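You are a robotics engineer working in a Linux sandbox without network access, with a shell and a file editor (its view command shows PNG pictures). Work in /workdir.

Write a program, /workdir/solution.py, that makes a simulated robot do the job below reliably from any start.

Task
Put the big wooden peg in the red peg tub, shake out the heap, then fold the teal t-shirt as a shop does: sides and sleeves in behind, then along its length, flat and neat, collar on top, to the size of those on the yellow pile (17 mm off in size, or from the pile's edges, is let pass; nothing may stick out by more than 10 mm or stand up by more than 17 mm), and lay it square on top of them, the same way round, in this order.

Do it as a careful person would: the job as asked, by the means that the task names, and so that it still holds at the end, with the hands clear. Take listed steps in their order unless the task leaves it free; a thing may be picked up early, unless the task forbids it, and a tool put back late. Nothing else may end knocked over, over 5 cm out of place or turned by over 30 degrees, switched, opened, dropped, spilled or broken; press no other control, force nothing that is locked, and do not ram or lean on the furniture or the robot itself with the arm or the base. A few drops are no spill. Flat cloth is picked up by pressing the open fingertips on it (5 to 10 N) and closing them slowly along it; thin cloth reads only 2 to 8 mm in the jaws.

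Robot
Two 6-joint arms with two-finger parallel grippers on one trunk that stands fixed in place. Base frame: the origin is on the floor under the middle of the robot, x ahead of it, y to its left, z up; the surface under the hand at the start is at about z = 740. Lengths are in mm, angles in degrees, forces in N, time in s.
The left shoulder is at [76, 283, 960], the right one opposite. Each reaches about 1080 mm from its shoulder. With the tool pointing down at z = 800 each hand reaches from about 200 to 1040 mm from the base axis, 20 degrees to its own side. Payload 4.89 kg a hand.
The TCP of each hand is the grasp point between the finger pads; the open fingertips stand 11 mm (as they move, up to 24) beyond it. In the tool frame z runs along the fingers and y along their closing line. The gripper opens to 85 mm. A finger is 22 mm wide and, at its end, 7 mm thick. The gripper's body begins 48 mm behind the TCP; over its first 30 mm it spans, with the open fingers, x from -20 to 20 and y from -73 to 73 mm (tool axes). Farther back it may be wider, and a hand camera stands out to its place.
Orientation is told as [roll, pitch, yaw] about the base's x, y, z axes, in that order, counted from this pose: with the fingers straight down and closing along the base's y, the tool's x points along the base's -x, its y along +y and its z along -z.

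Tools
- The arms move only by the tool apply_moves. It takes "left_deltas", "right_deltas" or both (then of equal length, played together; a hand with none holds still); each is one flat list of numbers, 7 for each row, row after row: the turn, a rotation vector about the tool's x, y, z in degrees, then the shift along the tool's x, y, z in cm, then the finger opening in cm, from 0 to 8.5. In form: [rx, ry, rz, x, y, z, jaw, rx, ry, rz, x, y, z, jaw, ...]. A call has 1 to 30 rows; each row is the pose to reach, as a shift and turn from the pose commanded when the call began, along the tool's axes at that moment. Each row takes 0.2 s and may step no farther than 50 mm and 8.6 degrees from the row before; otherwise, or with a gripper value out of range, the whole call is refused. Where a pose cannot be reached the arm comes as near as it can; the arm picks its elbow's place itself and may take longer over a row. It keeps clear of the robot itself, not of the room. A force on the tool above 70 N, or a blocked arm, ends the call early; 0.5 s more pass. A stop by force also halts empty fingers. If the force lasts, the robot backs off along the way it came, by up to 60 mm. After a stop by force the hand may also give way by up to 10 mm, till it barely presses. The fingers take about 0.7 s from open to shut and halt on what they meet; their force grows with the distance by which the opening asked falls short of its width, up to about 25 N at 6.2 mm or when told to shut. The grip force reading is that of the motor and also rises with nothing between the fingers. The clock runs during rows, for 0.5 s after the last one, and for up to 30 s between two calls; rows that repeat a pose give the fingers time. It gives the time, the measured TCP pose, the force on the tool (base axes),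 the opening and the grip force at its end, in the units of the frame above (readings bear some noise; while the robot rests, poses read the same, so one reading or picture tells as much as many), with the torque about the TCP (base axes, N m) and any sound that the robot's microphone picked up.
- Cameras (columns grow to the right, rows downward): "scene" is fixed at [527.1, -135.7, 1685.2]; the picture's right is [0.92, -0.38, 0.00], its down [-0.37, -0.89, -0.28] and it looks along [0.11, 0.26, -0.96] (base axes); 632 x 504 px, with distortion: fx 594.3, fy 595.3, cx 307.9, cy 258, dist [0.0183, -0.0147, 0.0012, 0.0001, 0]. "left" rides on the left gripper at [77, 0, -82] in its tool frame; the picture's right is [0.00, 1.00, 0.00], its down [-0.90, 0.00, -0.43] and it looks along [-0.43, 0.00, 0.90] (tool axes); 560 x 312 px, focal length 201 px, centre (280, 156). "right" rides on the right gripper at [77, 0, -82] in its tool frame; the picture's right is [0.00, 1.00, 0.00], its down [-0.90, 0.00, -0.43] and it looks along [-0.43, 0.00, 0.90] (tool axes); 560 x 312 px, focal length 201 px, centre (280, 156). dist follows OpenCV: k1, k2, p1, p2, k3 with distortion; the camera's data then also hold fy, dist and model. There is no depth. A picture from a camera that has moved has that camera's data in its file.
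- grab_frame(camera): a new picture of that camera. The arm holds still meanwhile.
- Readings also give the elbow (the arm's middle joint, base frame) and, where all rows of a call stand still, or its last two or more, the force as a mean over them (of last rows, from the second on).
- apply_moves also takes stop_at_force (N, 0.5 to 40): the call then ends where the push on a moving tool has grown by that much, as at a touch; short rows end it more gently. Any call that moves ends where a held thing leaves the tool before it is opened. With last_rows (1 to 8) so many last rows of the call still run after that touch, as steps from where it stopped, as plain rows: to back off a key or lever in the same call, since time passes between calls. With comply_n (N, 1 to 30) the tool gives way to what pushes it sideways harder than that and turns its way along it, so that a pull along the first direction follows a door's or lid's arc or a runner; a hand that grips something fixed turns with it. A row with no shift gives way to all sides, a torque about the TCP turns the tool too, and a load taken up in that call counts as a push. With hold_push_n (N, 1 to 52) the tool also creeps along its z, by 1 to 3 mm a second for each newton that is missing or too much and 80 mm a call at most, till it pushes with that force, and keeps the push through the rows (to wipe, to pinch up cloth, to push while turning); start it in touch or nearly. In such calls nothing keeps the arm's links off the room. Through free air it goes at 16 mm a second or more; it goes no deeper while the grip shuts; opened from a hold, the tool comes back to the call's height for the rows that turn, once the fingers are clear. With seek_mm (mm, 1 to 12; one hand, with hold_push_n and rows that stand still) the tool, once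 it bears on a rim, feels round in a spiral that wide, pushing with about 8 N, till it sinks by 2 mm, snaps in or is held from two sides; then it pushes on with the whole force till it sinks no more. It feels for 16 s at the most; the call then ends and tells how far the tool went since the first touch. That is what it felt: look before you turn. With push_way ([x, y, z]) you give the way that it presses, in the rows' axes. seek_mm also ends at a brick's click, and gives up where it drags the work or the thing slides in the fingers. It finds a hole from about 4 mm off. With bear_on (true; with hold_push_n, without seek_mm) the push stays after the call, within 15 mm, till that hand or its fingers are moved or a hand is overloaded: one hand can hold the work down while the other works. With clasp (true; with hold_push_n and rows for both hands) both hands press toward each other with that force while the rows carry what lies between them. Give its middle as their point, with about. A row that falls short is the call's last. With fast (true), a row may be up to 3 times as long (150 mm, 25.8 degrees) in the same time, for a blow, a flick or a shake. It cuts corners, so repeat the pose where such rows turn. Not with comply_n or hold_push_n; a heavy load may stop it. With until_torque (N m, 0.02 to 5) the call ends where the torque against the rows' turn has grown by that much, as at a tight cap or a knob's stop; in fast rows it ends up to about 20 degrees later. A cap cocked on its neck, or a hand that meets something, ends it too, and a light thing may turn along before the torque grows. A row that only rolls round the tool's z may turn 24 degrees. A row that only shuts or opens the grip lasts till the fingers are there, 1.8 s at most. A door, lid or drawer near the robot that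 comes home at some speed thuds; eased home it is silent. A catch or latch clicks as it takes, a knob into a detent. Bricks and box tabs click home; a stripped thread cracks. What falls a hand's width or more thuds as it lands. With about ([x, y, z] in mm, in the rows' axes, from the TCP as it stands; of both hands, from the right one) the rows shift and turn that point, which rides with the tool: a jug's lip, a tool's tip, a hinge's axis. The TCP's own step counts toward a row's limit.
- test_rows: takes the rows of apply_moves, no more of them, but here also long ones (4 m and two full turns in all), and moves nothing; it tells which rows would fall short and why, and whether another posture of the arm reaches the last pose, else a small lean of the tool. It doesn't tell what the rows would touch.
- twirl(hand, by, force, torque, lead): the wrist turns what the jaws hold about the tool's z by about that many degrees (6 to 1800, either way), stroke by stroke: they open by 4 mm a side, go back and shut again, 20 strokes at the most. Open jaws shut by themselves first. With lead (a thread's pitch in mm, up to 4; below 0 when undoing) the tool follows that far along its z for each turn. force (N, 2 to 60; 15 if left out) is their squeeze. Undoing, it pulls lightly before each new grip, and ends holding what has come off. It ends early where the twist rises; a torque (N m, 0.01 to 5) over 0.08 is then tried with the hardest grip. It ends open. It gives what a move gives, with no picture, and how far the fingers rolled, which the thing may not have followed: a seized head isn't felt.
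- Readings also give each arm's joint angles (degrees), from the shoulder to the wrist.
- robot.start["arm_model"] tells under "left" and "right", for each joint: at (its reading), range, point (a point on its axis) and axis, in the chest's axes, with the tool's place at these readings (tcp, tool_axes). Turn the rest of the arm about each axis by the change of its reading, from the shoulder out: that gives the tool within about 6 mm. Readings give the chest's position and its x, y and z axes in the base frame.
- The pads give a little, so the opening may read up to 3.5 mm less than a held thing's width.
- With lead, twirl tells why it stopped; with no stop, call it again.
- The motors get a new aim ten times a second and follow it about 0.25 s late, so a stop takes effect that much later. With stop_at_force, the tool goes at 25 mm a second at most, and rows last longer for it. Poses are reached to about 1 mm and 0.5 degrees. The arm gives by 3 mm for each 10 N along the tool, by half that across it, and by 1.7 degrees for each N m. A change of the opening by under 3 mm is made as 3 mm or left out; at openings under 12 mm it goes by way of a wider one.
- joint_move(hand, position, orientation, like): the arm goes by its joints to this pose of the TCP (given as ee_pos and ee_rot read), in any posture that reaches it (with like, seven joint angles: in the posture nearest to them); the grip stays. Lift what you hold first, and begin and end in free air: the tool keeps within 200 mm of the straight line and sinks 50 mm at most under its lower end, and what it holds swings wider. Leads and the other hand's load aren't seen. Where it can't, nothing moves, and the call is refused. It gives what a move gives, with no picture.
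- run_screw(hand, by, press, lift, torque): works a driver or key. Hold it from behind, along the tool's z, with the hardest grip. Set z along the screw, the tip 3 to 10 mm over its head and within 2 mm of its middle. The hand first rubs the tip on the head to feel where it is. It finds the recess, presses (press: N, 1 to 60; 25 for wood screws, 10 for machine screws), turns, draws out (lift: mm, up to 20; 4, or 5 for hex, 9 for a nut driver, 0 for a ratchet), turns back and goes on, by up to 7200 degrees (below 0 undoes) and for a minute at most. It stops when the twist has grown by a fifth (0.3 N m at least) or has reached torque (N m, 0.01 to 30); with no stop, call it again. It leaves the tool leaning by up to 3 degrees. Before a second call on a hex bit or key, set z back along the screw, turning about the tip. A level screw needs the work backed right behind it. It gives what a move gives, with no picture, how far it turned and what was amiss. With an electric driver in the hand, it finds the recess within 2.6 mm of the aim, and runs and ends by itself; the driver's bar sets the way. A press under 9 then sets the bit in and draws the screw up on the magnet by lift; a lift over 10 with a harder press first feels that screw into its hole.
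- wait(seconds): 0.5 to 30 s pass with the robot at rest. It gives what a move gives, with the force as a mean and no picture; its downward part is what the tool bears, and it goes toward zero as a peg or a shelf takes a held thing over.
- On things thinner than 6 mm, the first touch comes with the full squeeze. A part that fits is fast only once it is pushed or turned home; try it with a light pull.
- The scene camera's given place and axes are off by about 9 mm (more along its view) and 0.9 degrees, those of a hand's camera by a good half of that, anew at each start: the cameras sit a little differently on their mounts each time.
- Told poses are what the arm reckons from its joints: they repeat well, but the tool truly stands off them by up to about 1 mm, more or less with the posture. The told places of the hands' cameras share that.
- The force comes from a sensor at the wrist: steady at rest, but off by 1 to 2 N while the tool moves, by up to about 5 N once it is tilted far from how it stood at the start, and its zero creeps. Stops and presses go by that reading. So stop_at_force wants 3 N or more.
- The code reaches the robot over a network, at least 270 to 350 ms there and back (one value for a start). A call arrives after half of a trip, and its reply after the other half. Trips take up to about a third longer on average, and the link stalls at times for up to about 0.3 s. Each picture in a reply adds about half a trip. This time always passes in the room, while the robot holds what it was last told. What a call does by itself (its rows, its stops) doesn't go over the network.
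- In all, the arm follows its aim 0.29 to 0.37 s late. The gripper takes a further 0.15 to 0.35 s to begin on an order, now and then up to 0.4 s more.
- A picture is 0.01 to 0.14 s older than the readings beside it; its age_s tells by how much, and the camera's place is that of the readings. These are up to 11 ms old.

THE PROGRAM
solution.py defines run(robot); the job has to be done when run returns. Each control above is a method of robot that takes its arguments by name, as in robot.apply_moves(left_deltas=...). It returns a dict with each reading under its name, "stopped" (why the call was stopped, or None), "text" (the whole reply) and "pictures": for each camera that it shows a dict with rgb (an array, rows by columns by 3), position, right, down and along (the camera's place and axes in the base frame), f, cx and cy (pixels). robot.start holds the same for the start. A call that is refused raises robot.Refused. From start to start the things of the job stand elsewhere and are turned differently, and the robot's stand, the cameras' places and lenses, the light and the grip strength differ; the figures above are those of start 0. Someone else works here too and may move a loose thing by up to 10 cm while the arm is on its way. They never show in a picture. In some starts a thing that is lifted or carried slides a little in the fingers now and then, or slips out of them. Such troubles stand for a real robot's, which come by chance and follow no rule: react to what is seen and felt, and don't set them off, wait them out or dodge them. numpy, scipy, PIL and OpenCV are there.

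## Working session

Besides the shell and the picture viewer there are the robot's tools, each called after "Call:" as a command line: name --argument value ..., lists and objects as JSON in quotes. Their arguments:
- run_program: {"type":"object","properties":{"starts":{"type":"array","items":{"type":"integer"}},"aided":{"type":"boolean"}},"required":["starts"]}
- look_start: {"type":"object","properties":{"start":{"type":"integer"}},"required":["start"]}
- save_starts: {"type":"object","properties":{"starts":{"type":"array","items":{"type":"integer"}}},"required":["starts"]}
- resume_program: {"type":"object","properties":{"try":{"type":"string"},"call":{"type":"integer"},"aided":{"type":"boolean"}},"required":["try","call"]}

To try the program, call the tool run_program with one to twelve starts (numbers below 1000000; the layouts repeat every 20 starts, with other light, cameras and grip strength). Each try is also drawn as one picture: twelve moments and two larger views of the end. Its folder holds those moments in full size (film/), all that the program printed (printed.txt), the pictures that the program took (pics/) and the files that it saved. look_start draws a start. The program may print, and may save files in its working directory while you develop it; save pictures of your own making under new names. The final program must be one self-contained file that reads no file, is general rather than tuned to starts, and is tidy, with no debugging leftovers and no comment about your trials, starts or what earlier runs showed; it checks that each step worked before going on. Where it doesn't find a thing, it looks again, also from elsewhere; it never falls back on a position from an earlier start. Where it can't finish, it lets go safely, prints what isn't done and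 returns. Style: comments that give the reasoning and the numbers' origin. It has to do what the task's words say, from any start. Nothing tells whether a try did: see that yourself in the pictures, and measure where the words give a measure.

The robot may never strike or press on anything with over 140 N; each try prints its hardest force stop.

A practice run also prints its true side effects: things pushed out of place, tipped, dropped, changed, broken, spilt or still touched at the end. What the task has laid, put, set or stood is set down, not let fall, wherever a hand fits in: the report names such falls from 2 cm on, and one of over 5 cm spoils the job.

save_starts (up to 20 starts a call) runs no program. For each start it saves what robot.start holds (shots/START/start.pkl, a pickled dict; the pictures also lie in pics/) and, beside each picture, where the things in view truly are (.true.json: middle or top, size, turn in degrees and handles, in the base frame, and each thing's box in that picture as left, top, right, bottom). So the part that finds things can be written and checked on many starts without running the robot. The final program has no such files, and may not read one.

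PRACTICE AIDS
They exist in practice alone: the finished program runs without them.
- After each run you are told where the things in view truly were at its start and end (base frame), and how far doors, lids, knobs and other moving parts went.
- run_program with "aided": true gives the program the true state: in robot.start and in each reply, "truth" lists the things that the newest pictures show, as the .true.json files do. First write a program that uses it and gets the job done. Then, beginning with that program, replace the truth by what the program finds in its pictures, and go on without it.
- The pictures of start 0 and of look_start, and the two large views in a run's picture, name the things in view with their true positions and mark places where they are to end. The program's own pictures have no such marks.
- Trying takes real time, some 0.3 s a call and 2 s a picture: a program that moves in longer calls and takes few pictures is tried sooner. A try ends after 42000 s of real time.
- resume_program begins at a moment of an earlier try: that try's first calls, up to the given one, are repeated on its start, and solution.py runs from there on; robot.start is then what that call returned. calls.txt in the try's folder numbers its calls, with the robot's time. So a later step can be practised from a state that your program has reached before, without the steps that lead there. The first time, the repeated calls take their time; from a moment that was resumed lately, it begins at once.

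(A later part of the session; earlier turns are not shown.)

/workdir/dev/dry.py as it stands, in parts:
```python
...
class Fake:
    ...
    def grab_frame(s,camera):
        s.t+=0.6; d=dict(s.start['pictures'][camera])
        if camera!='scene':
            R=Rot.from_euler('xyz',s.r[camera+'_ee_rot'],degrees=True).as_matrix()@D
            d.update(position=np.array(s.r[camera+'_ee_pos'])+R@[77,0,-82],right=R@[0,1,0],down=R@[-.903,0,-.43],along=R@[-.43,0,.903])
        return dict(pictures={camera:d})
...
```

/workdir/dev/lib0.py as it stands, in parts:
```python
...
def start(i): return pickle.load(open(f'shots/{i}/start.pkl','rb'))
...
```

View /workdir/v/a.png

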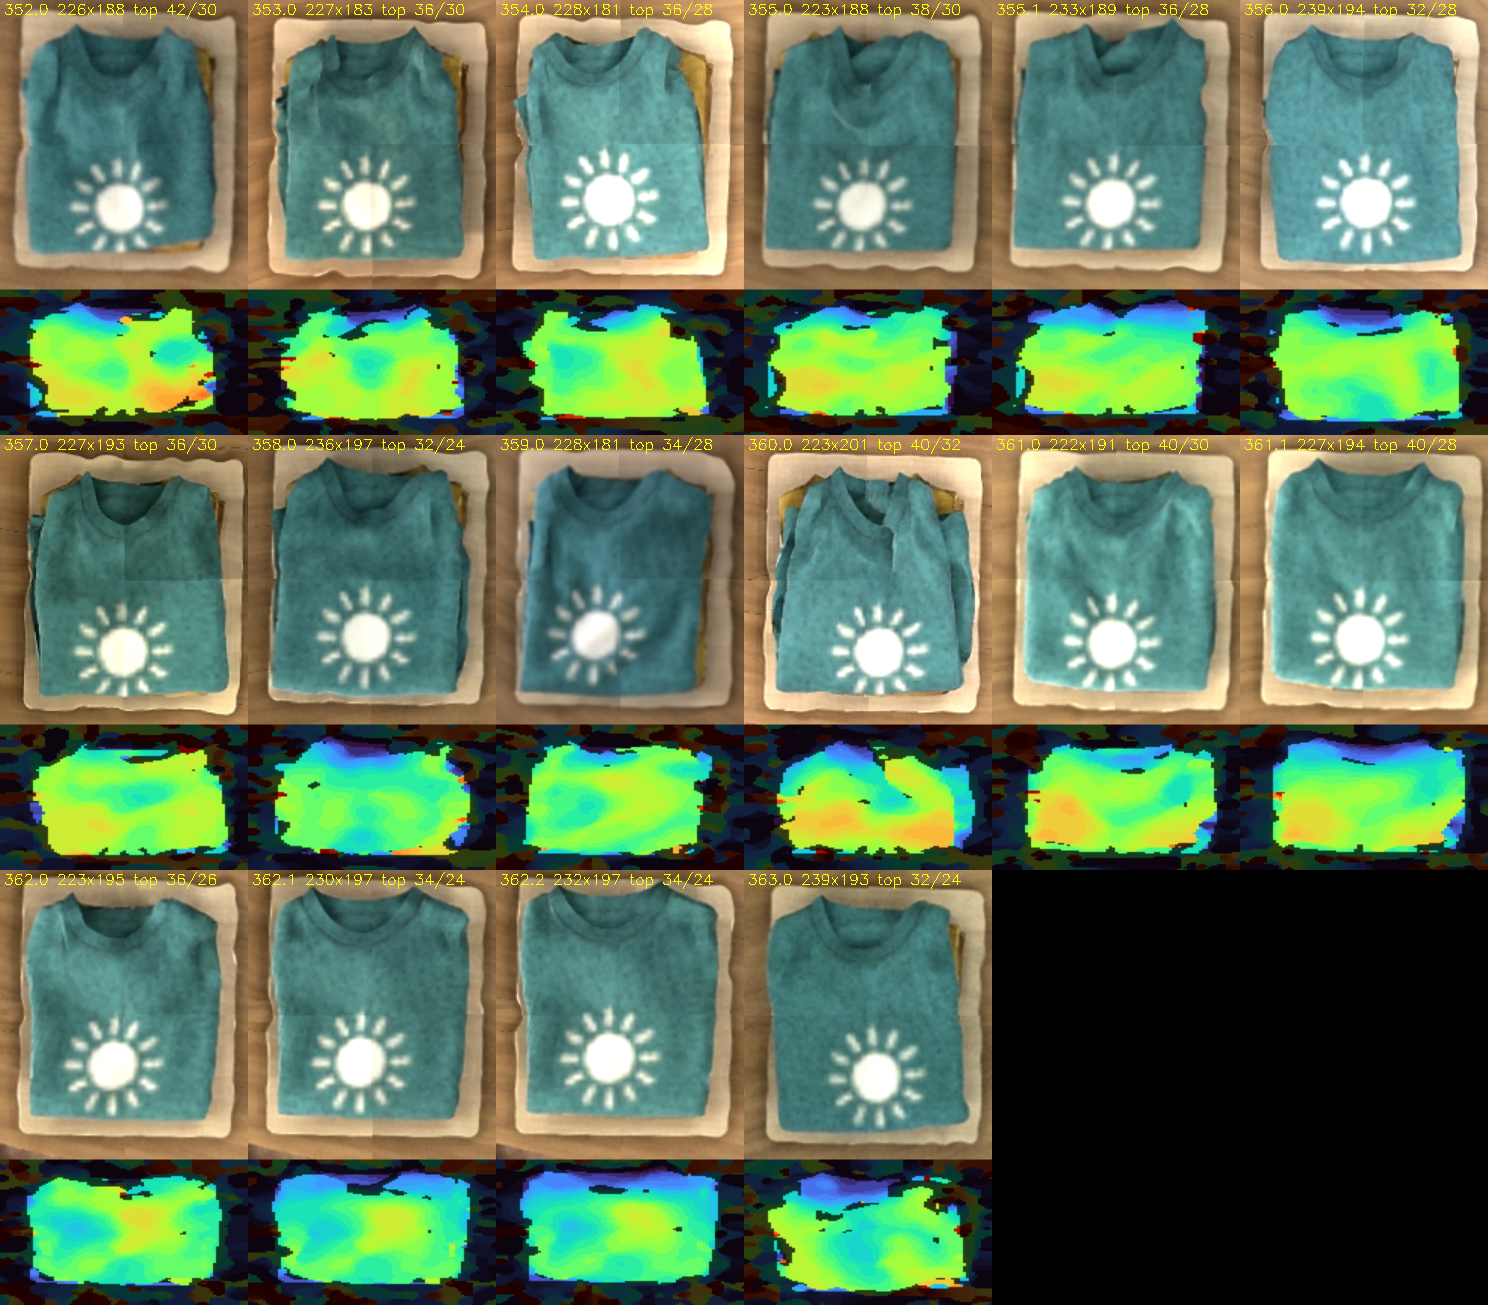

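View /workdir/runs/025_start353/film.png

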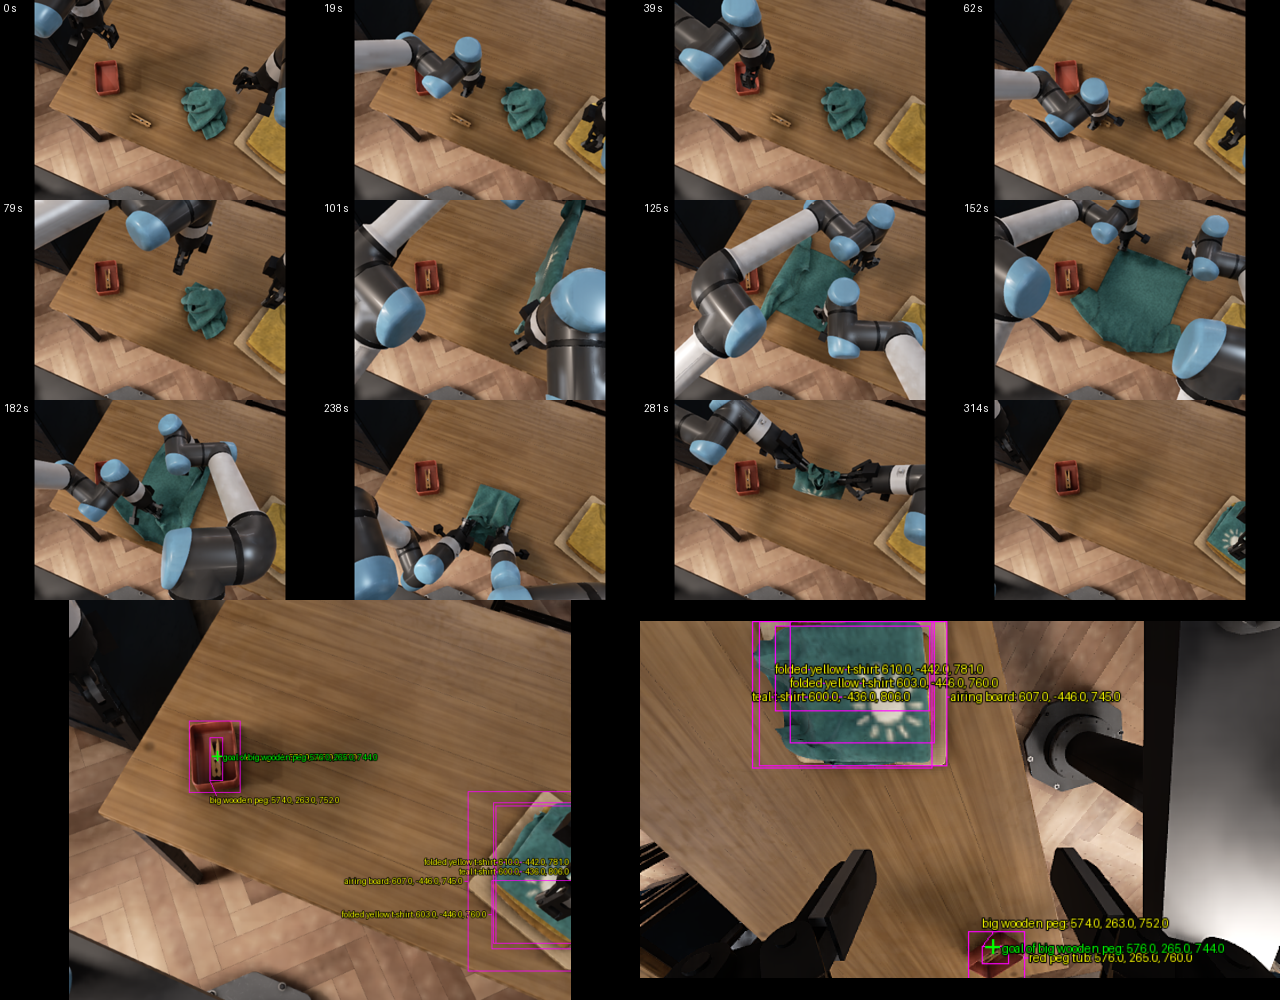

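```bash
cd /workdir; cat dev/core.py
```

```text
import math
from dataclasses import dataclass, field, replace
from functools import cached_property
from itertools import combinations, permutations, product

import cv2
import numpy as np
from scipy import ndimage, optimize
from scipy.spatial.transform import Rotation

HANDS = ("left", "right")
SIDE = {"left": 1.0, "right": -1.0}          # sign of y on each hand's own side
OTHER = {"left": "right", "right": "left"}


class Failed(Exception):
    """A step that cannot be finished."""


class Mishap(Failed):
    """The shirt did not do as meant; it can be spread out and folded anew."""


# ---------------------------------------------------------------- geometry

def vec(*values):
    return np.array(values, float)


def unit(v):
    return np.asarray(v, float) / max(np.linalg.norm(v), 1e-9)


def heading(degrees):
    return vec(math.cos(math.radians(degrees)), math.sin(math.radians(degrees)))


def bearing(v):
    return math.degrees(math.atan2(v[1], v[0]))


def cross(a, b):
    return vec(a[1] * b[2] - a[2] * b[1], a[2] * b[0] - a[0] * b[2], a[0] * b[1] - a[1] * b[0])


def left_of(v):
    return vec(-v[1], v[0])


def wrap(angle, period=360.0):
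    return (angle + period / 2) % period - period / 2


def at(xy, z):
    return vec(xy[0], xy[1], z)


# ---------------------------------------------------------------- the arms

FINGERS_DOWN = np.diag([-1.0, 1.0, -1.0])    # tool axes at roll = pitch = yaw = 0
TIP = 24.0                                   # shut fingertips beyond the TCP


@dataclass(frozen=True)
class Pose:
    """A hand's pose, told by the place of its shut fingertips.

    yaw is not wrapped, so that the wrist turns the way that is meant. lean is
    the level direction in which the fingers point, its length in degrees.
    """
    tip: np.ndarray
    yaw: float = 0.0
    lean: np.ndarray = field(default_factory=lambda: np.zeros(2))
    jaw: float = 85.0

    @cached_property
    def axes(self):
        tilt = cv2.Rodrigues(np.radians([self.lean[1], -self.lean[0], 0.0]))[0]
        return tilt @ cv2.Rodrigues(np.radians([0.0, 0.0, self.yaw]))[0] @ FINGERS_DOWN

    @property
    def tcp(self):
        return self.tip - TIP * self.axes[:, 2]

    def but(self, **changes):
        return replace(self, **changes)

    def shifted(self, *shift):
        return self.but(tip=self.tip + vec(*shift))

    def toward(self, goal, t):
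        return Pose(self.tip + t * (goal.tip - self.tip), self.yaw + t * (goal.yaw - self.yaw),
                    self.lean + t * (goal.lean - self.lean), goal.jaw)


# Link lengths, read off robot.start["arm_model"].
SHOULDER = vec(60.0, 420.0, 960.0)           # the left arm's; the right one mirrors it
UPPER_ARM, FOREARM, WRIST_OFFSET, WRIST_LINK, WRIST_TO_TCP = 425.0, 392.0, 134.0, 100.0, 242.0
STRETCH = UPPER_ARM + FOREARM - 8.0          # a fully stretched elbow is slow and inexact
FOLDED = 230.0                               # nearer than this, the wrist is over the trunk
MOST_LEAN = 55.0                             # beyond this the gripper's body comes down to the fingertips' level
ARM_GAP = 58.0                               # the robot stops arms that are 45 mm apart by this model


def arm_links(hand, pose):
    """The arm as capsules (end, end, radius), or None if it cannot take the pose."""
    mirror = vec(1.0, SIDE[hand], 1.0)
    axes = pose.axes * mirror[:, None]
    tcp, along = pose.tcp * mirror, axes[:, 2]
    wrist3 = tcp - WRIST_TO_TCP * along
    out = (wrist3 - SHOULDER)[:2]
    if np.linalg.norm(out) < 2 * WRIST_OFFSET:
        return None
    forward = at(heading(bearing(out) + math.degrees(math.asin(WRIST_OFFSET / np.linalg.norm(out)))), 0)
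    across = at(left_of(forward), 0)
    link = unit(cross(along, across))
    wrist2 = wrist3 - WRIST_LINK * link
    wrist1 = wrist2 + WRIST_OFFSET * across
    span = np.linalg.norm(wrist1 - SHOULDER)
    last_joint = math.degrees(math.atan2(-axes[:, 0] @ cross(link, along), -axes[:, 0] @ link))
    last_joint = SIDE[hand] * pose.yaw + wrap(last_joint - SIDE[hand] * pose.yaw)
    if not FOLDED < span <= STRETCH or abs(last_joint) > 168:
        return None
    line = (wrist1 - SHOULDER) / span
    foot = (span ** 2 + UPPER_ARM ** 2 - FOREARM ** 2) / (2 * span)
    elbow = SHOULDER + foot * line + math.sqrt(UPPER_ARM ** 2 - foot ** 2) * cross(line, across)
    camera = tcp + axes @ vec(77, 0, -82)
    capsules = [(SHOULDER - WRIST_OFFSET * across, elbow - WRIST_OFFSET * across, 69),
                (elbow, wrist1, 45), (wrist1 + 15 * across, wrist2, 45),
                (wrist2 - 15 * link, wrist3, 45), (wrist3 - 15 * along, tcp - 100 * along, 45),
                (tcp - 60 * along - 45 * axes[:, 1], tcp - 60 * along + 45 * axes[:, 1], 24),
                (tcp - 95 * along, camera, 24)]
    capsules += [(tcp - 40 * along + finger, tcp + 10 * along + finger, 14)
                 for finger in (axes[:, 1] * (pose.jaw / 2 + 6) * side for side in (1, -1))]
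    return [(a * mirror, b * mirror, radius) for a, b, radius in capsules]


def arm_clearance(poses):
    """The gap between the two arms; far below zero if one cannot take its pose."""
    balls = []
    for hand in HANDS:
        links = arm_links(hand, poses[hand])
        if links is None:
            return -1000.0
        balls.append(np.array([[*(a + t * (b - a)), radius] for a, b, radius in links
                               for t in np.linspace(0, 1, 2 + int(np.linalg.norm(b - a) / 30))]))
    left, right = balls
    gaps = np.linalg.norm(left[:, None, :3] - right[None, :, :3], axis=2) - left[:, 3:] - right[:, 3]
    return float(gaps.min())


def within_reach(hand, pose):
    """The pose, leaning as little more as is needed to reach it; as it is if no lean helps."""
    outward = pose.tip[:2] - SHOULDER[:2] * vec(1, SIDE[hand])
    way = unit(outward) * (1 if np.linalg.norm(outward) > 600 else -1)       # away from the shoulder if far, else toward it
    for extra in range(0, 72):
        leaning = pose.but(lean=pose.lean + extra * way)
        if arm_links(hand, leaning):
            return leaning
    return pose


def keep_apart(poses, last=None):
    """Both hands' poses, with their leans changed as little as keeps the arms apart and in reach.

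    Along a path the search starts from the last poses' leans, so that the arms stay on their sides of each other.
    """
    def cost(trial):
        return (sum(np.sum((pose.lean - poses[hand].lean) ** 2) + 40 * max(np.linalg.norm(pose.lean) - MOST_LEAN, 0) ** 2
                    for hand, pose in trial.items()) + 300 * max(ARM_GAP + 2 - arm_clearance(trial), 0))

    best = {hand: within_reach(hand, poses[hand].but(lean=(last or poses)[hand].lean)) for hand in HANDS}
    least = cost(best)
    for step in (8, 3):
        while least > 0:
            trials = [{**best, hand: best[hand].but(lean=best[hand].lean + step * heading(way))}
                      for hand in HANDS for way in range(0, 360, 45)]
            costs = [cost(trial) for trial in trials]
            if min(costs) >= least:
                break
            best, least = trials[np.argmin(costs)], min(costs)
    return best


def path_apart(legs, start):
    """Legs for both hands, each changed by keep_apart."""
    path = [start]
    for leg in legs:
        path.append(keep_apart(leg, path[-1]))
    return path[1:]


def wrist_yaw(yaw, near, turn=0.0, most=135.0):
    """Of the yaws that give the same closing line, the one nearest to near that the wrist can take and turn on from."""
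    yaws = wrap(yaw, 180) + vec(-180, 0, 180)
    return float(min(yaws, key=lambda y: abs(y - near) + 20 * max(0, abs(y) - most, abs(y + turn) - most)))


def limited_yaw(hand, place, yaw):
    """The yaw, held back so that the wrist keeps 20 degrees off its stops with the hand at that place."""
    ahead = bearing(place - SHOULDER[:2] * vec(1, SIDE[hand])) + SIDE[hand] * 11
    return float(np.clip(yaw, ahead - 155, ahead + 155))


def hand_points(pose, start=0):
    """Points at most 18 mm apart on the fingers, the gripper's body and the camera, from start mm behind the tips on."""
    finger = pose.jaw / 2
    sections = ((4, 11, finger + 7), (20, 11, finger + 10), (38, 13, finger + 16), (55, 15, finger + 30), (72, 20, 70), (90, 20, 70))
    points = [(x * a, y * b / 4, -back) for back, x, y in sections if back > start for a in (-1, 0, 1) for b in range(-4, 5)]
    points += product((61, 79, 97), (-22, -7, 7, 22), (-90, -105, -120))
    return pose.tip + np.array(points) @ pose.axes.T


class Arms:
    """Moves the hands through poses in the base frame."""

    def __init__(self, robot):
        self.robot, self.reply, self.pose = robot, robot.start, {}
        self.obstacles = []                  # boxes that the hands pass over
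        for hand in HANDS:
            self.pose[hand] = self.measured(hand, Pose(np.zeros(3)))

    def measured(self, hand, like):
        turn = Rotation.from_euler("xyz", self.reply[hand + "_ee_rot"], degrees=True)
        along = turn.apply([0.0, 0.0, -1.0])
        lean = unit(along[:2]) * math.degrees(math.acos(np.clip(-along[2], -1, 1)))
        spin = Rotation.from_rotvec([-lean[1], lean[0], 0.0], degrees=True) * turn
        yaw = like.yaw + wrap(spin.as_rotvec(degrees=True)[2] - like.yaw)
        return Pose(vec(*self.reply[hand + "_ee_pos"]) + TIP * along, yaw, lean, like.jaw)

    def force(self, hand):
        return vec(*self.reply[hand + "_wrist_force"])

    def gap(self, hand):
        return self.reply[hand + "_finger_gap"]

    def is_free(self, pose):
        near = [box for box in self.obstacles if pose.tip[2] < box.top + 60]
        return not near or all(box.distance(hand_points(pose)).min() > 0 for box in near)

    def feasible(self, poses):
        """The poses, each leaning as far as its reach needs and raised till it is free of the obstacles."""
        result = {}
        for hand, pose in poses.items():
            while not self.is_free(within_reach(hand, pose)):
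                pose = pose.shifted(0, 0, 3)
            if pose is not poses[hand] and pose.tip[2] > poses[hand].tip[2] + 4: DEV.setdefault("raised", []).append((hand[0], np.round(poses[hand].tip).tolist(), round(pose.tip[2] - poses[hand].tip[2])))  # DEV
            result[hand] = within_reach(hand, pose)
        return result

    def play(self, rows, **options):
        """Plays one pose a row for each hand; tells whether the rows ran to their end."""
        count = max(len(path) for path in rows.values())
        for first in range(0, count, 30):
            deltas, last = {}, {}
            for hand, path in rows.items():
                axes, origin, numbers = self.pose[hand].axes, self.pose[hand].tcp, []
                for k in range(first, min(count, first + 30)):
                    last[hand] = pose = path[min(k, len(path) - 1)]
                    numbers += [*Rotation.from_matrix(axes.T @ pose.axes).as_rotvec(degrees=True),
                                *(axes.T @ (pose.tcp - origin) / 10), pose.jaw / 10]
                deltas[hand + "_deltas"] = [float(x) for x in numbers]
            self.reply = self.robot.apply_moves(**deltas, **options)
            arrived = not self.reply["stopped"]
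            for hand, goal in last.items():
                arrived &= self.note_pose(hand, goal, free=not options.keys() & {"hold_push_n", "stop_at_force"})
            if not arrived:
                log("  not arrived:", self.reply["stopped"], [l for l in self.reply["text"].split("\n") if ":" not in l[:45]], {h: (np.round(g.tip), np.round(self.pose[h].tip)) for h, g in last.items()})  # DEV
                return False
        return True

    def note_pose(self, hand, goal, free):
        """Keeps track of the commanded pose, from which the next rows count."""
        now = self.measured(hand, goal)
        twist = angle_between(now, goal)
        load = np.linalg.norm(self.force(hand))
        if twist < 1.0 + 0.3 * load:
            now = goal.but(tip=now.tip)
        if load > 3:            # the arm gives by 0.3 mm a newton along the tool, by half that across
            along = now.axes[:, 2]
            now = now.but(tip=now.tip - 0.15 * (self.force(hand) + (self.force(hand) @ along) * along))
        self.pose[hand] = now
        return not free or (np.linalg.norm(now.tip - goal.tip) < 12 and twist < 6)

    def rows(self, legs, step=45.0, turn=8.0):
        """Rows through legs (each: hand -> pose) on straight lines, both hands in time."""
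        now = {hand: self.pose[hand] for leg in legs for hand in leg}
        rows = {hand: [pose] for hand, pose in now.items()}
        for leg in legs:
            goal = {**now, **self.feasible(leg)}
            for point in map(self.feasible, between(now, goal, step, turn)):
                for row in between({hand: path[-1] for hand, path in rows.items()}, point, step + 3, turn + 0.4):
                    for hand in rows:
                        rows[hand].append(row[hand])
            now = goal
        return {hand: path[1:] for hand, path in rows.items()}

    def move(self, *legs, step=45.0, turn=8.0, **options):
        DEV["raised"] = []  # DEV
        rows = self.rows(legs, step, turn)  # DEV
        if DEV["raised"]: log("RAISED", DEV["stage"], max(DEV["raised"], key=lambda r: r[2]))  # DEV
        return self.play(self.rows(legs, step, turn), **options)

    def travel(self, goal, *then):
        """Goes through free air to goal, by a way that keeps the arms apart, and on through further legs."""
        now = dict(self.pose)
        goal = {**now, **{hand: within_reach(hand, pose) for hand, pose in goal.items()}}
        wide = lambda poses: {hand: pose.shifted(-40, SIDE[hand] * 130, 0) for hand, pose in poses.items()}
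        enough = min(ARM_GAP, arm_clearance(now), arm_clearance(goal)) - 4
        best = (-np.inf, None)
        over = lambda hand: [{hand: now[hand].shifted(0, SIDE[hand] * 200, 100)}, {OTHER[hand]: goal[OTHER[hand]]},
                             {hand: goal[hand].shifted(0, 0, 100)}, goal]
        for route in ([goal], *([{hand: goal[hand]}, goal] for hand in HANDS), [wide(now), wide(goal), goal], *map(over, HANDS)):
            rows = self.rows(route)
            gap = min(arm_clearance(dict(zip(rows, row))) for row in zip(*rows.values()))
            best = max(best, (gap, route), key=lambda entry: entry[0])
            if gap >= enough:
                break
        return self.move(*best[1], *then)


def between(start, goal, step, turn):
    """Evenly spaced rows from start to goal, none longer than step (mm) and turn (degrees)."""
    count = 1
    for hand, a in start.items():
        b = goal[hand]
        swing = math.hypot(b.yaw - a.yaw, np.linalg.norm(b.lean - a.lean))
        way = np.linalg.norm(b.tip - a.tip) + TIP * math.radians(np.linalg.norm(b.lean - a.lean))
        count = max(count, math.ceil(way / step), math.ceil(swing / turn))
    while True:
        rows = [{hand: a.toward(goal[hand], k / count) for hand, a in start.items()} for k in range(count + 1)]
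        if all(angle_between(a[hand], b[hand]) <= turn for a, b in zip(rows, rows[1:]) for hand in start):
            return rows[1:]
        count += 1


def angle_between(a, b):
    return math.degrees(math.acos(np.clip((np.trace(a.axes.T @ b.axes) - 1) / 2, -1, 1)))
```

```bash
cd /workdir; python3 - <<'EOF'
import glob
for d in sorted(glob.glob('runs/025_start*'))+sorted(glob.glob('runs/024_start*')):
    L=[l.split() for l in open(d+'/calls.txt')]
    t=[float(l[1]) for l in L]
    # groups between pictures
    out=[];prev=0
    for l,tt in zip(L,t):
        if l[3]=='grab_frame': out.append('|')
        else: out.append('%.1f'%(tt-prev))
        prev=tt
    s=' '.join(out)
    parts=s.split('| |')
    print(d[-12:], ' || '.join(p.strip() for p in parts[5:7]))
EOF
cat runs/025_start353/printed.txt; ls runs/025_start353/film
```

```text
025_start352 2.9 5.2 2.3 3.2 7.0 1.4 3.1 4.3 2.0 2.4 2.8 || 6.3 3.7 2.3 5.8 2.9 2.9 5.7 1.7 2.5 5.6
025_start353 2.8 5.2 2.9 3.2 7.1 1.4 2.9 4.5 2.2 2.5 3.0 || 6.8 3.5 2.2 5.7 2.8 4.6 2.8 5.6 1.9 2.4 5.6
025_start354 2.8 5.2 2.1 3.3 7.0 1.4 2.8 4.5 2.0 2.4 3.0 || 6.6 3.5 2.2 5.6 2.9 4.6 2.9 5.6 1.8 2.5 5.7
025_start355 2.7 5.2 2.2 3.1 6.9 1.4 2.8 4.3 2.0 2.1 3.0 || 6.3 3.5 2.1 5.7 2.9 2.9 5.6 1.5 2.4 5.7
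025_start356 3.0 5.3 2.2 3.2 7.1 1.5 2.9 4.5 2.0 2.5 3.1 || 6.9 3.6 3.0 6.3 3.1 2.8 5.8 1.9 2.5 5.8
025_start357 2.7 5.2 2.2 3.5 7.0 1.3 3.1 4.4 2.0 2.3 3.0 || 6.7 3.5 2.1 6.3 3.0 2.8 5.6 1.6 2.4 5.6
025_start358 2.6 5.1 2.1 3.3 6.9 1.4 3.0 5.0 1.9 2.3 3.0 || 6.5 3.4 2.1 5.4 3.0 4.6 2.9 5.7 1.7 2.5 5.6
025_start359 3.3 5.1 2.1 3.4 6.9 1.3 2.9 5.4 2.8 2.1 3.4 || 6.3 3.5 2.2 5.4 3.0 4.6 2.8 5.6 1.5 2.8 5.5
025_start360 2.8 5.2 2.2 3.5 7.0 1.4 2.9 5.4 3.1 2.4 3.5 || 2.2
025_start361 3.0 5.2 2.2 3.6 7.0 1.5 3.0 4.2 2.0 2.4 3.1 || 6.6 3.6 2.2 5.6 2.4 4.6 2.9 6.0 1.8 2.6 5.7
025_start362 2.9 5.2 2.2 3.3 7.3 1.5 2.9 4.4 2.0 2.4 2.9 || 7.0 3.5 2.3 5.4 3.4 4.7 2.8 5.7 1.8 2.4 5.7
025_start363 2.7 5.2 2.2 3.5 7.1 1.3 2.9 4.5 2.2 2.3 3.1 || 6.5 3.6 2.2 5.5 2.9 2.9 6.0 1.8 2.4 5.7
024_start340 2.9 5.1 2.2 3.8 7.1 1.4 3.0 4.9 2.0 2.5 3.4 || 3.0
024_start341 2.7 5.2 2.3 3.6 7.0 1.4 3.1 4.5 2.0 2.5 3.0 || 4.1 3.7 2.2 5.7 2.8 4.6 2.9 5.6 1.8 2.5 5.8
024_start342 3.1 5.2 2.3 3.4 7.1 1.4 3.0 4.7 2.1 2.7 2.9 || 7.0 3.6 2.2 5.4 3.3 4.7 2.8 5.7 1.7 2.5 5.7
024_start343 2.7 5.1 2.2 3.7 7.0 1.4 2.9 4.4 2.0 2.3 3.1 || 6.2 3.6 2.1 5.7 3.0 2.8 6.0 1.7 2.4 5.6
024_start344 2.8 5.1 2.1 4.0 7.8 1.2 2.8 5.0 1.9 2.5 3.2 || 5.9 3.5 2.1 6.0 3.0 2.7 5.7 1.7 2.4 5.5
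024_start345 2.7 5.3 2.2 3.6 7.2 1.6 3.2 5.0 2.1 2.6 3.2 || 6.5 3.7 2.2 6.0 2.8 4.7 3.0 5.8 2.0 2.5 5.7
024_start346 2.8 5.1 2.2 3.6 7.0 1.3 2.9 4.4 1.7 2.4 2.8 || 5.9 3.5 2.1 5.8 2.9 4.5 2.8 5.6 1.7 2.4 5.6
024_start347 2.8 5.2 2.3 3.3 7.1 1.6 3.1 4.5 2.0 2.4 3.1 || 5.9 3.6 2.3 5.7 3.3 2.9 5.8 1.9 2.6 5.9
024_start348 2.8 5.0 2.2 3.2 7.0 1.3 2.9 5.5 3.0 2.5 2.7 || 6.9 3.5 2.1 6.2 3.1 2.7 5.6 1.7 2.3 5.6
024_start349 2.8 5.3 2.2 3.3 7.1 1.4 3.0 4.8 2.2 2.6 3.1 || 6.6 3.6 2.2 6.1 2.6 2.8 5.7 1.8 2.5 5.7
024_start350 2.6 5.1 2.1 3.3 7.0 1.4 3.0 4.4 1.9 2.4 2.9 || 6.7 3.5 2.2 5.3 3.1 4.6 2.7 5.6 2.1 2.6 5.6
024_start351 2.7 5.1 2.2 3.5 6.9 1.3 3.7 5.6 1.9 2.3 2.9 || 6.6 3.5 2.1 5.9 3.0 2.8 6.0 1.7 2.4 5.7
The shirt lies on the pile, 228 by 183 mm: 6 mm off in size, 6 mm off the pile's edges, 2 mm sticking out, 8 mm standing up.
00_0s.png
01_19s.png
02_39s.png
03_62s.png
04_79s.png
05_101s.png
06_125s.png
07_152s.png
08_182s.png
09_238s.png
10_281s.png
11_314s.png
```

```bash
cd /workdir; cat > solution.py <<'EOF'
def run(robot):
    print(robot.start["stopped"])
    print(robot.start["text"])
    for cam in ("scene", "left", "right"):
        robot.grab_frame(camera=cam)
EOF
```

```text
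(no output)
```

Call:
resume_program --try "025_start353" --call 47

```text
start 353: the program ran to its end; ended at 92 s after 3 calls; force stops 1, the hardest at 86 N; side effects: ts tee is still touched; picture: runs/026_start353/film.png
truly, at the start (base frame, mm): big wooden peg middle [465.0, 67.0, 748.0], turned -97.0 degrees; tub top [576.0, 265.0, 744.0], turned -59.0 degrees; teal t-shirt middle [609.0, -148.0, 772.0], its own corners (two of the hem, then the upper outer ends) [[605.0, -69.0, 741.0], [613.0, -141.0, 741.0], [511.0, -198.0, 741.0], [686.0, -93.0, 741.0]], the middle of its top edge [587.0, -232.0, 745.0], 20% lying open; red peg tub middle [576.0, 265.0, 760.0], turned -59.0 degrees; folded yellow t-shirt middle [610.0, -442.0, 781.0], turned -109.0 degrees; folded yellow t-shirt middle [603.0, -446.0, 760.0], turned -111.0 degrees; airing board middle [607.0, -446.0, 745.0], turned -110.0 degrees
truly, at the end (base frame, mm): big wooden peg middle [574.0, 263.0, 752.0], turned -149.0 degrees; tub top [576.0, 265.0, 744.0], turned -59.0 degrees; teal t-shirt middle [607.0, -148.0, 770.0], its own corners (two of the hem, then the upper outer ends) [[605.0, -69.0, 741.0], [611.0, -142.0, 741.0], [513.0, -198.0, 740.0], [687.0, -94.0, 740.0]], the middle of its top edge [587.0, -232.0, 745.0], 20% lying open; folded yellow t-shirt middle [610.0, -442.0, 781.0], turned -109.0 degrees; airing board middle [607.0, -446.0, 745.0], turned -110.0 degrees; red peg tub middle [576.0, 265.0, 760.0], turned -59.0 degrees
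None
t: 90.4
left_ee_pos: [690.0, -91.2, 766.6]
left_ee_rot: [-0.1, -0.1, -57.7]
left_wrist_force: [-0.5, 0.0, 7.9]
left_wrist_torque: [-0.04, 0.07, -0.03]
left_finger_gap: 2.3
left_grip_force: 27.6
left_joint angles: [29.5, 56.6, 0.0, 61.6, 118.3, 89.8, -28.2]
left_elbow: [364.8, 239.1, 1194.0]
right_ee_pos: [513.3, -191.4, 766.3]
right_ee_rot: [-0.1, 0.2, 83.1]
right_wrist_force: [-2.6, -0.1, 8.4]
right_wrist_torque: [-0.01, -0.07, 0.0]
right_finger_gap: 2.0
right_grip_force: 28.0
right_joint angles: [11.6, 25.9, 0.0, 122.7, 148.5, 90.3, -71.5]
right_elbow: [239.8, -376.1, 1341.9]
left joints allow a turn about the tool's z of: [140.0, -200.0]
right joints allow a turn about the tool's z of: [240.0, -100.0]
chest position: [-0.4, 0.0, 959.9]
chest axes: [[1.0, 0.0, 0.0004], [0.0, 1.0, -0.0001], [-0.0004, 0.0001, 1.0]]
stops so far: 1, the hardest at 86 N
```

```bash
cd /workdir; python3 - <<'EOF'
import glob
for d in sorted(glob.glob('runs/025_start*')):
    L=[l.split() for l in open(d+'/calls.txt')][:47]
    t=[float(l[1]) for l in L]
    out=[];prev=0
    for l,tt in zip(L,t):
        if l[3]=='grab_frame': out.append('|')
        else: out.append('%.1f'%(tt-prev))
        prev=tt
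    print(d[-3:], ' '.join(out))
EOF
```

```text
352 3.1 | | 3.5 | | 2.5 | | 2.6 | | 5.5 2.8 1.3 2.8 2.8 1.5 2.4 2.5 1.4 2.0 2.7 1.4 1.6 | 3.8 | 3.6 | 2.6 | 1.8 2.0 1.7 3.6 3.6 1.6 1.6 2.3 | 4.1 | | 2.9 5.2 2.3
353 3.2 | | 3.4 | | 2.4 | | 2.6 | | 4.9 2.7 1.3 3.0 2.7 1.4 3.1 2.4 1.4 2.0 2.5 1.3 1.8 | 4.5 | 2.6 | 2.8 | 1.7 1.9 2.5 2.8 3.6 1.6 1.6 2.0 | 4.7 | | 2.8 5.2 2.9
354 3.1 | | 3.3 | | 2.3 | | 2.5 | | 5.3 2.8 1.4 2.4 2.8 1.4 2.4 2.4 1.4 2.0 2.5 1.4 1.8 | 3.9 | 2.4 | 2.6 | 1.7 1.8 1.8 2.6 3.6 1.6 1.6 2.1 | 4.1 | | 2.8 5.2 2.1
355 3.1 | | 3.4 | | 2.5 | | 2.6 | | 5.3 2.8 1.3 2.2 2.9 1.3 2.9 2.5 1.3 1.9 3.0 1.4 1.5 | 3.0 | 3.0 | 2.5 | 1.7 1.8 1.7 3.2 3.6 1.5 1.6 2.3 | 3.2 | | 2.7 5.2 2.2
356 3.1 | | 3.5 | | 2.5 | | 2.7 | | 4.8 2.8 1.5 2.4 2.9 1.4 2.5 2.5 1.4 2.2 2.5 1.5 1.7 | 4.5 | 3.7 | 3.1 | 2.8 2.0 2.0 3.7 3.5 1.7 1.6 2.2 | 4.7 | | 3.0 5.3 2.2
357 3.1 | | 3.4 | | 2.5 | | 2.5 | | 4.6 2.7 1.4 2.4 2.8 1.4 2.1 2.5 1.4 2.0 2.4 1.4 1.5 | 3.2 | 2.7 | 2.6 | 1.8 1.8 1.7 2.8 3.5 1.5 1.6 2.0 | 3.0 | | 2.7 5.2 2.2
358 3.1 | | 3.3 | | 2.5 | | 2.5 | | 5.3 2.7 1.4 2.3 2.8 1.3 2.6 2.4 1.3 1.9 2.4 1.4 1.7 | 3.2 | 3.1 | 1.9 | 1.7 1.8 2.4 3.3 3.5 1.5 1.5 1.9 | 3.5 | | 2.6 5.1 2.1
359 3.1 | | 3.3 | | 2.3 | | 2.5 | | 5.1 2.7 1.3 2.6 2.8 1.3 2.6 2.4 1.3 2.0 2.5 1.3 2.0 | 2.8 | 2.9 | 2.1 | 1.7 1.8 2.4 2.7 3.5 1.5 1.5 1.9 | 3.1 | | 3.3 5.1 2.1
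360 3.1 | | 3.4 | | 2.4 | | 2.6 | | 5.2 2.8 1.4 2.1 2.8 1.4 2.8 2.5 1.3 2.0 2.6 1.4 1.6 | 3.3 | 3.2 | 2.6 | 1.6 1.9 1.8 3.5 3.5 1.7 1.6 2.0 | 3.5 | | 2.8 5.2 2.2
361 3.1 | | 3.4 | | 3.3 | | 2.6 | | 5.5 2.8 2.3 2.5 2.7 1.4 2.8 2.5 1.5 2.1 2.4 1.4 1.9 | 5.1 | 3.3 | 2.6 | 2.0 1.8 2.0 2.8 3.5 1.6 1.6 2.0 | 4.4 | | 3.0 5.2 2.2
362 3.1 | | 3.4 | | 2.5 | | 2.6 | | 5.5 2.8 1.4 2.5 2.7 1.4 2.5 2.6 1.4 2.0 3.0 1.4 1.6 | 3.7 | 2.9 | 2.1 | 1.8 1.9 2.5 3.0 3.5 1.7 1.6 2.1 | 3.9 | | 2.9 5.2 2.2
363 3.1 | | 3.4 | | 2.4 | | 2.9 | | 4.9 2.9 1.4 2.4 2.9 1.4 2.6 2.5 1.4 2.0 2.5 1.4 1.8 | 3.5 | 2.8 | 2.0 | 1.7 1.9 1.9 3.0 3.5 1.6 1.6 2.3 | 3.7 | | 2.7 5.2 2.2
```

Call:
resume_program --try "025_start353" --call 37

```text
start 353: the program ran to its end; ended at 70 s after 3 calls; force stops 1, the hardest at 86 N; side effects: ts peg is still touched; picture: runs/027_start353/film.png
truly, at the start (base frame, mm): big wooden peg middle [465.0, 67.0, 748.0], turned -97.0 degrees; tub top [576.0, 265.0, 744.0], turned -59.0 degrees; teal t-shirt middle [609.0, -148.0, 772.0], its own corners (two of the hem, then the upper outer ends) [[605.0, -69.0, 741.0], [613.0, -141.0, 741.0], [511.0, -198.0, 741.0], [686.0, -93.0, 741.0]], the middle of its top edge [587.0, -232.0, 745.0], 20% lying open; red peg tub middle [576.0, 265.0, 760.0], turned -59.0 degrees; folded yellow t-shirt middle [610.0, -442.0, 781.0], turned -109.0 degrees; folded yellow t-shirt middle [603.0, -446.0, 760.0], turned -111.0 degrees; airing board middle [607.0, -446.0, 745.0], turned -110.0 degrees
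truly, at the end (base frame, mm): big wooden peg middle [574.0, 263.0, 752.0], turned -149.0 degrees; tub top [576.0, 265.0, 744.0], turned -59.0 degrees; teal t-shirt middle [609.0, -148.0, 772.0], its own corners (two of the hem, then the upper outer ends) [[605.0, -69.0, 741.0], [613.0, -141.0, 741.0], [511.0, -198.0, 741.0], [686.0, -93.0, 741.0]], the middle of its top edge [587.0, -232.0, 745.0], 20% lying open; red peg tub middle [576.0, 265.0, 760.0], turned -59.0 degrees; folded yellow t-shirt middle [610.0, -442.0, 781.0], turned -109.0 degrees; folded yellow t-shirt middle [603.0, -446.0, 760.0], turned -111.0 degrees; airing board middle [607.0, -446.0, 745.0], turned -110.0 degrees
stopped in row 11 (left hand): the force on the tool changed by as much as was asked; the commanded pose now lies on the row's line, as far along as the tool got
t: 68.6
left_ee_pos: [575.5, 263.5, 768.8]
left_ee_rot: [0.1, -0.1, 30.6]
left_wrist_force: [0.1, -0.2, 1.1]
left_wrist_torque: [0.01, -0.02, 0.01]
left_finger_gap: 18.0
left_grip_force: 27.6
left_joint angles: [2.6, 28.2, 0.0, 117.4, 145.7, 90.1, 33.1]
left_elbow: [259.8, 404.1, 1335.0]
right_ee_pos: [520.1, -330.2, 993.0]
right_ee_rot: [0.1, 0.1, 71.9]
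right_wrist_force: [-0.3, 0.2, 0.0]
right_wrist_torque: [-0.01, -0.06, -0.02]
right_finger_gap: 85.1
right_grip_force: 0.1
right_joint angles: [-5.5, -1.7, 0.0, 114.1, 112.3, 90.1, -77.4]
right_elbow: [47.8, -412.1, 1384.9]
left joints allow a turn about the tool's z of: [200.0, -140.0]
chest position: [-0.1, -0.1, 959.9]
chest axes: [[1.0, 0.0, 0.0], [0.0, 1.0, 0.0], [0.0, 0.0, 1.0]]
stops so far: 1, the hardest at 86 N
stopped in row 11 (left hand): the force on the tool changed by as much as was asked; the commanded pose now lies on the row's line, as far along as the tool got
```

Call:
resume_program --try "025_start353" --call 20

```text
start 353: the program ran to its end; ended at 37 s after 3 calls; force stops 1, the hardest at 86 N; side effects: ts pile is still touched; picture: runs/028_start353/film.png
truly, at the start (base frame, mm): big wooden peg middle [465.0, 67.0, 748.0], turned -97.0 degrees; tub top [576.0, 265.0, 744.0], turned -59.0 degrees; teal t-shirt middle [609.0, -148.0, 772.0], its own corners (two of the hem, then the upper outer ends) [[605.0, -69.0, 741.0], [613.0, -141.0, 741.0], [511.0, -198.0, 741.0], [686.0, -93.0, 741.0]], the middle of its top edge [587.0, -232.0, 745.0], 20% lying open; red peg tub middle [576.0, 265.0, 760.0], turned -59.0 degrees; folded yellow t-shirt middle [610.0, -442.0, 781.0], turned -109.0 degrees; folded yellow t-shirt middle [603.0, -446.0, 760.0], turned -111.0 degrees; airing board middle [607.0, -446.0, 745.0], turned -110.0 degrees
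truly, at the end (base frame, mm): big wooden peg middle [465.0, 67.0, 748.0], turned -97.0 degrees; tub top [576.0, 265.0, 744.0], turned -59.0 degrees; teal t-shirt middle [609.0, -148.0, 772.0], its own corners (two of the hem, then the upper outer ends) [[605.0, -69.0, 741.0], [613.0, -141.0, 741.0], [511.0, -198.0, 741.0], [686.0, -93.0, 741.0]], the middle of its top edge [587.0, -232.0, 745.0], 20% lying open; folded yellow t-shirt middle [610.0, -442.0, 781.0], turned -109.0 degrees; folded yellow t-shirt middle [603.0, -446.0, 760.0], turned -111.0 degrees; airing board middle [607.0, -446.0, 745.0], turned -110.0 degrees; red peg tub middle [576.0, 265.0, 760.0], turned -59.0 degrees
stopped in row 8 (right hand): the force on the tool changed by as much as was asked; the commanded pose now lies on the row's line, as far along as the tool got
t: 36.0
left_ee_pos: [520.3, 149.7, 992.4]
left_ee_rot: [0.0, 0.2, -89.9]
left_wrist_force: [0.1, 0.1, 0.8]
left_wrist_torque: [-0.03, 0.01, -0.01]
left_finger_gap: 85.1
left_grip_force: 0.0
left_joint angles: [16.0, 7.3, 0.0, 104.8, 112.0, 90.2, -73.9]
left_elbow: [109.8, 398.1, 1382.0]
right_ee_pos: [649.2, -419.0, 815.0]
right_ee_rot: [0.3, -0.1, 90.0]
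right_wrist_force: [-0.3, 0.2, -0.4]
right_wrist_torque: [-0.04, -0.07, 0.0]
right_finger_gap: 0.0
right_grip_force: 22.8
right_joint angles: [-13.0, 27.9, 0.0, 107.3, 134.9, 90.0, -103.1]
right_elbow: [254.8, -458.1, 1335.9]
right joints allow a turn about the tool's z of: [270.0, -70.0]
chest position: [-0.1, -0.1, 959.9]
chest axes: [[1.0, 0.0, 0.0], [0.0, 1.0, 0.0], [0.0, 0.0, 1.0]]
stops so far: 1, the hardest at 86 N
stopped in row 8 (right hand): the force on the tool changed by as much as was asked; the commanded pose now lies on the row's line, as far along as the tool got
```

Call:
resume_program --try "025_start353" --call 16

```text
start 353: the program ran to its end; ended at 28 s after 3 calls; force stops 0; side effects: none; picture: runs/029_start353/film.png
truly, at the start (base frame, mm): big wooden peg middle [465.0, 67.0, 748.0], turned -97.0 degrees; tub top [576.0, 265.0, 744.0], turned -59.0 degrees; teal t-shirt middle [609.0, -148.0, 772.0], its own corners (two of the hem, then the upper outer ends) [[605.0, -69.0, 741.0], [613.0, -141.0, 741.0], [511.0, -198.0, 741.0], [686.0, -93.0, 741.0]], the middle of its top edge [587.0, -232.0, 745.0], 20% lying open; red peg tub middle [576.0, 265.0, 760.0], turned -59.0 degrees; folded yellow t-shirt middle [610.0, -442.0, 781.0], turned -109.0 degrees; folded yellow t-shirt middle [603.0, -446.0, 760.0], turned -111.0 degrees; airing board middle [607.0, -446.0, 745.0], turned -110.0 degrees
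truly, at the end (base frame, mm): big wooden peg middle [465.0, 67.0, 748.0], turned -97.0 degrees; tub top [576.0, 265.0, 744.0], turned -59.0 degrees; teal t-shirt middle [609.0, -148.0, 772.0], its own corners (two of the hem, then the upper outer ends) [[605.0, -69.0, 741.0], [613.0, -141.0, 741.0], [511.0, -198.0, 741.0], [686.0, -93.0, 741.0]], the middle of its top edge [587.0, -232.0, 745.0], 20% lying open; red peg tub middle [576.0, 265.0, 760.0], turned -59.0 degrees; folded yellow t-shirt middle [610.0, -442.0, 781.0], turned -109.0 degrees; folded yellow t-shirt middle [603.0, -446.0, 760.0], turned -111.0 degrees; airing board middle [607.0, -446.0, 745.0], turned -110.0 degrees
None
t: 26.4
left_ee_pos: [432.6, 350.4, 798.8]
left_ee_rot: [-0.1, -0.2, -90.0]
left_wrist_force: [-0.3, 0.0, 0.7]
left_wrist_torque: [0.01, -0.03, -0.02]
left_finger_gap: 0.0
left_grip_force: 19.7
left_joint angles: [-10.2, 8.0, 0.0, 142.0, 150.0, 89.9, -100.2]
left_elbow: [119.8, 424.1, 1381.0]
right_ee_pos: [520.3, -149.8, 994.0]
right_ee_rot: [0.0, 0.1, 89.9]
right_wrist_force: [-0.3, 0.2, 0.3]
right_wrist_torque: [-0.03, -0.07, 0.01]
right_finger_gap: 85.1
right_grip_force: 0.1
right_joint angles: [15.9, 7.1, 0.0, 104.7, 111.8, 90.1, -74.0]
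right_elbow: [108.8, -399.1, 1381.9]
left joints allow a turn about the tool's z of: [70.0, -270.0]
right joints allow a turn about the tool's z of: [250.0, -100.0]
chest position: [-0.1, -0.1, 959.9]
chest axes: [[1.0, 0.0001, -0.0001], [-0.0001, 1.0, 0.0], [0.0001, 0.0, 1.0]]
```

Call:
resume_program --try "025_start353" --call 18

```text
start 353: the program ran to its end; ended at 32 s after 3 calls; force stops 1, the hardest at 86 N; side effects: none; picture: runs/030_start353/film.png
truly, at the start (base frame, mm): big wooden peg middle [465.0, 67.0, 748.0], turned -97.0 degrees; tub top [576.0, 265.0, 744.0], turned -59.0 degrees; teal t-shirt middle [609.0, -148.0, 772.0], its own corners (two of the hem, then the upper outer ends) [[605.0, -69.0, 741.0], [613.0, -141.0, 741.0], [511.0, -198.0, 741.0], [686.0, -93.0, 741.0]], the middle of its top edge [587.0, -232.0, 745.0], 20% lying open; red peg tub middle [576.0, 265.0, 760.0], turned -59.0 degrees; folded yellow t-shirt middle [610.0, -442.0, 781.0], turned -109.0 degrees; folded yellow t-shirt middle [603.0, -446.0, 760.0], turned -111.0 degrees; airing board middle [607.0, -446.0, 745.0], turned -110.0 degrees
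truly, at the end (base frame, mm): big wooden peg middle [465.0, 67.0, 748.0], turned -97.0 degrees; tub top [576.0, 265.0, 744.0], turned -59.0 degrees; teal t-shirt middle [609.0, -148.0, 772.0], its own corners (two of the hem, then the upper outer ends) [[605.0, -69.0, 741.0], [613.0, -141.0, 741.0], [511.0, -198.0, 741.0], [686.0, -93.0, 741.0]], the middle of its top edge [587.0, -232.0, 745.0], 20% lying open; red peg tub middle [576.0, 265.0, 760.0], turned -59.0 degrees; folded yellow t-shirt middle [610.0, -442.0, 781.0], turned -109.0 degrees; folded yellow t-shirt middle [603.0, -446.0, 760.0], turned -111.0 degrees; airing board middle [607.0, -446.0, 745.0], turned -110.0 degrees
None
t: 30.5
left_ee_pos: [432.8, 350.3, 850.2]
left_ee_rot: [0.0, -0.1, -89.9]
left_wrist_force: [-0.4, -0.9, -0.1]
left_wrist_torque: [0.14, -0.04, -0.03]
left_finger_gap: 0.0
left_grip_force: 19.7
left_joint angles: [-10.2, -0.8, 0.0, 139.1, 138.3, 89.9, -100.1]
left_elbow: [54.8, 412.1, 1385.0]
right_ee_pos: [520.2, -149.9, 994.0]
right_ee_rot: [0.0, 0.1, 89.9]
right_wrist_force: [-0.9, -0.5, 0.1]
right_wrist_torque: [0.07, -0.15, 0.01]
right_finger_gap: 85.1
right_grip_force: 0.1
right_joint angles: [15.9, 7.1, 0.0, 104.7, 111.8, 90.1, -74.0]
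right_elbow: [108.8, -399.1, 1381.9]
left joints allow a turn about the tool's z of: [70.0, -270.0]
chest position: [-0.2, -0.1, 959.9]
chest axes: [[1.0, 0.0001, 0.0], [-0.0001, 1.0, 0.0], [0.0, 0.0, 1.0]]
stops so far: 1, the hardest at 86 N
```

Call:
resume_program --try "025_start353" --call 19

```text
start 353: the program ran to its end; ended at 35 s after 3 calls; force stops 1, the hardest at 86 N; side effects: none; picture: runs/031_start353/film.png
truly, at the start (base frame, mm): big wooden peg middle [465.0, 67.0, 748.0], turned -97.0 degrees; tub top [576.0, 265.0, 744.0], turned -59.0 degrees; teal t-shirt middle [609.0, -148.0, 772.0], its own corners (two of the hem, then the upper outer ends) [[605.0, -69.0, 741.0], [613.0, -141.0, 741.0], [511.0, -198.0, 741.0], [686.0, -93.0, 741.0]], the middle of its top edge [587.0, -232.0, 745.0], 20% lying open; red peg tub middle [576.0, 265.0, 760.0], turned -59.0 degrees; folded yellow t-shirt middle [610.0, -442.0, 781.0], turned -109.0 degrees; folded yellow t-shirt middle [603.0, -446.0, 760.0], turned -111.0 degrees; airing board middle [607.0, -446.0, 745.0], turned -110.0 degrees
truly, at the end (base frame, mm): big wooden peg middle [465.0, 67.0, 748.0], turned -97.0 degrees; tub top [576.0, 265.0, 744.0], turned -59.0 degrees; teal t-shirt middle [609.0, -148.0, 772.0], its own corners (two of the hem, then the upper outer ends) [[605.0, -69.0, 741.0], [613.0, -141.0, 741.0], [511.0, -198.0, 741.0], [686.0, -93.0, 741.0]], the middle of its top edge [587.0, -232.0, 745.0], 20% lying open; folded yellow t-shirt middle [610.0, -442.0, 781.0], turned -109.0 degrees; folded yellow t-shirt middle [603.0, -446.0, 760.0], turned -111.0 degrees; airing board middle [607.0, -446.0, 745.0], turned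 -110.0 degrees; red peg tub middle [576.0, 265.0, 760.0], turned -59.0 degrees
None
t: 33.6
left_ee_pos: [520.1, 150.0, 992.6]
left_ee_rot: [0.0, 0.2, -89.9]
left_wrist_force: [0.1, 0.0, 1.0]
left_wrist_torque: [-0.02, 0.02, -0.02]
left_finger_gap: 85.1
left_grip_force: 0.0
left_joint angles: [15.9, 7.2, 0.0, 104.8, 112.0, 90.2, -74.0]
left_elbow: [108.8, 399.1, 1382.0]
right_ee_pos: [649.4, -419.4, 842.9]
right_ee_rot: [0.3, -0.1, 90.0]
right_wrist_force: [0.3, -0.2, 0.2]
right_wrist_torque: [0.04, 0.0, 0.01]
right_finger_gap: 0.0
right_grip_force: 22.8
right_joint angles: [-13.1, 25.2, 0.0, 106.2, 131.1, 90.0, -103.1]
right_elbow: [237.8, -454.1, 1344.9]
left joints allow a turn about the tool's z of: [100.0, -250.0]
right joints allow a turn about the tool's z of: [270.0, -70.0]
chest position: [-0.1, -0.1, 959.9]
chest axes: [[1.0, 0.0, 0.0], [0.0, 1.0, 0.0], [0.0, 0.0, 1.0]]
stops so far: 1, the hardest at 86 N
```

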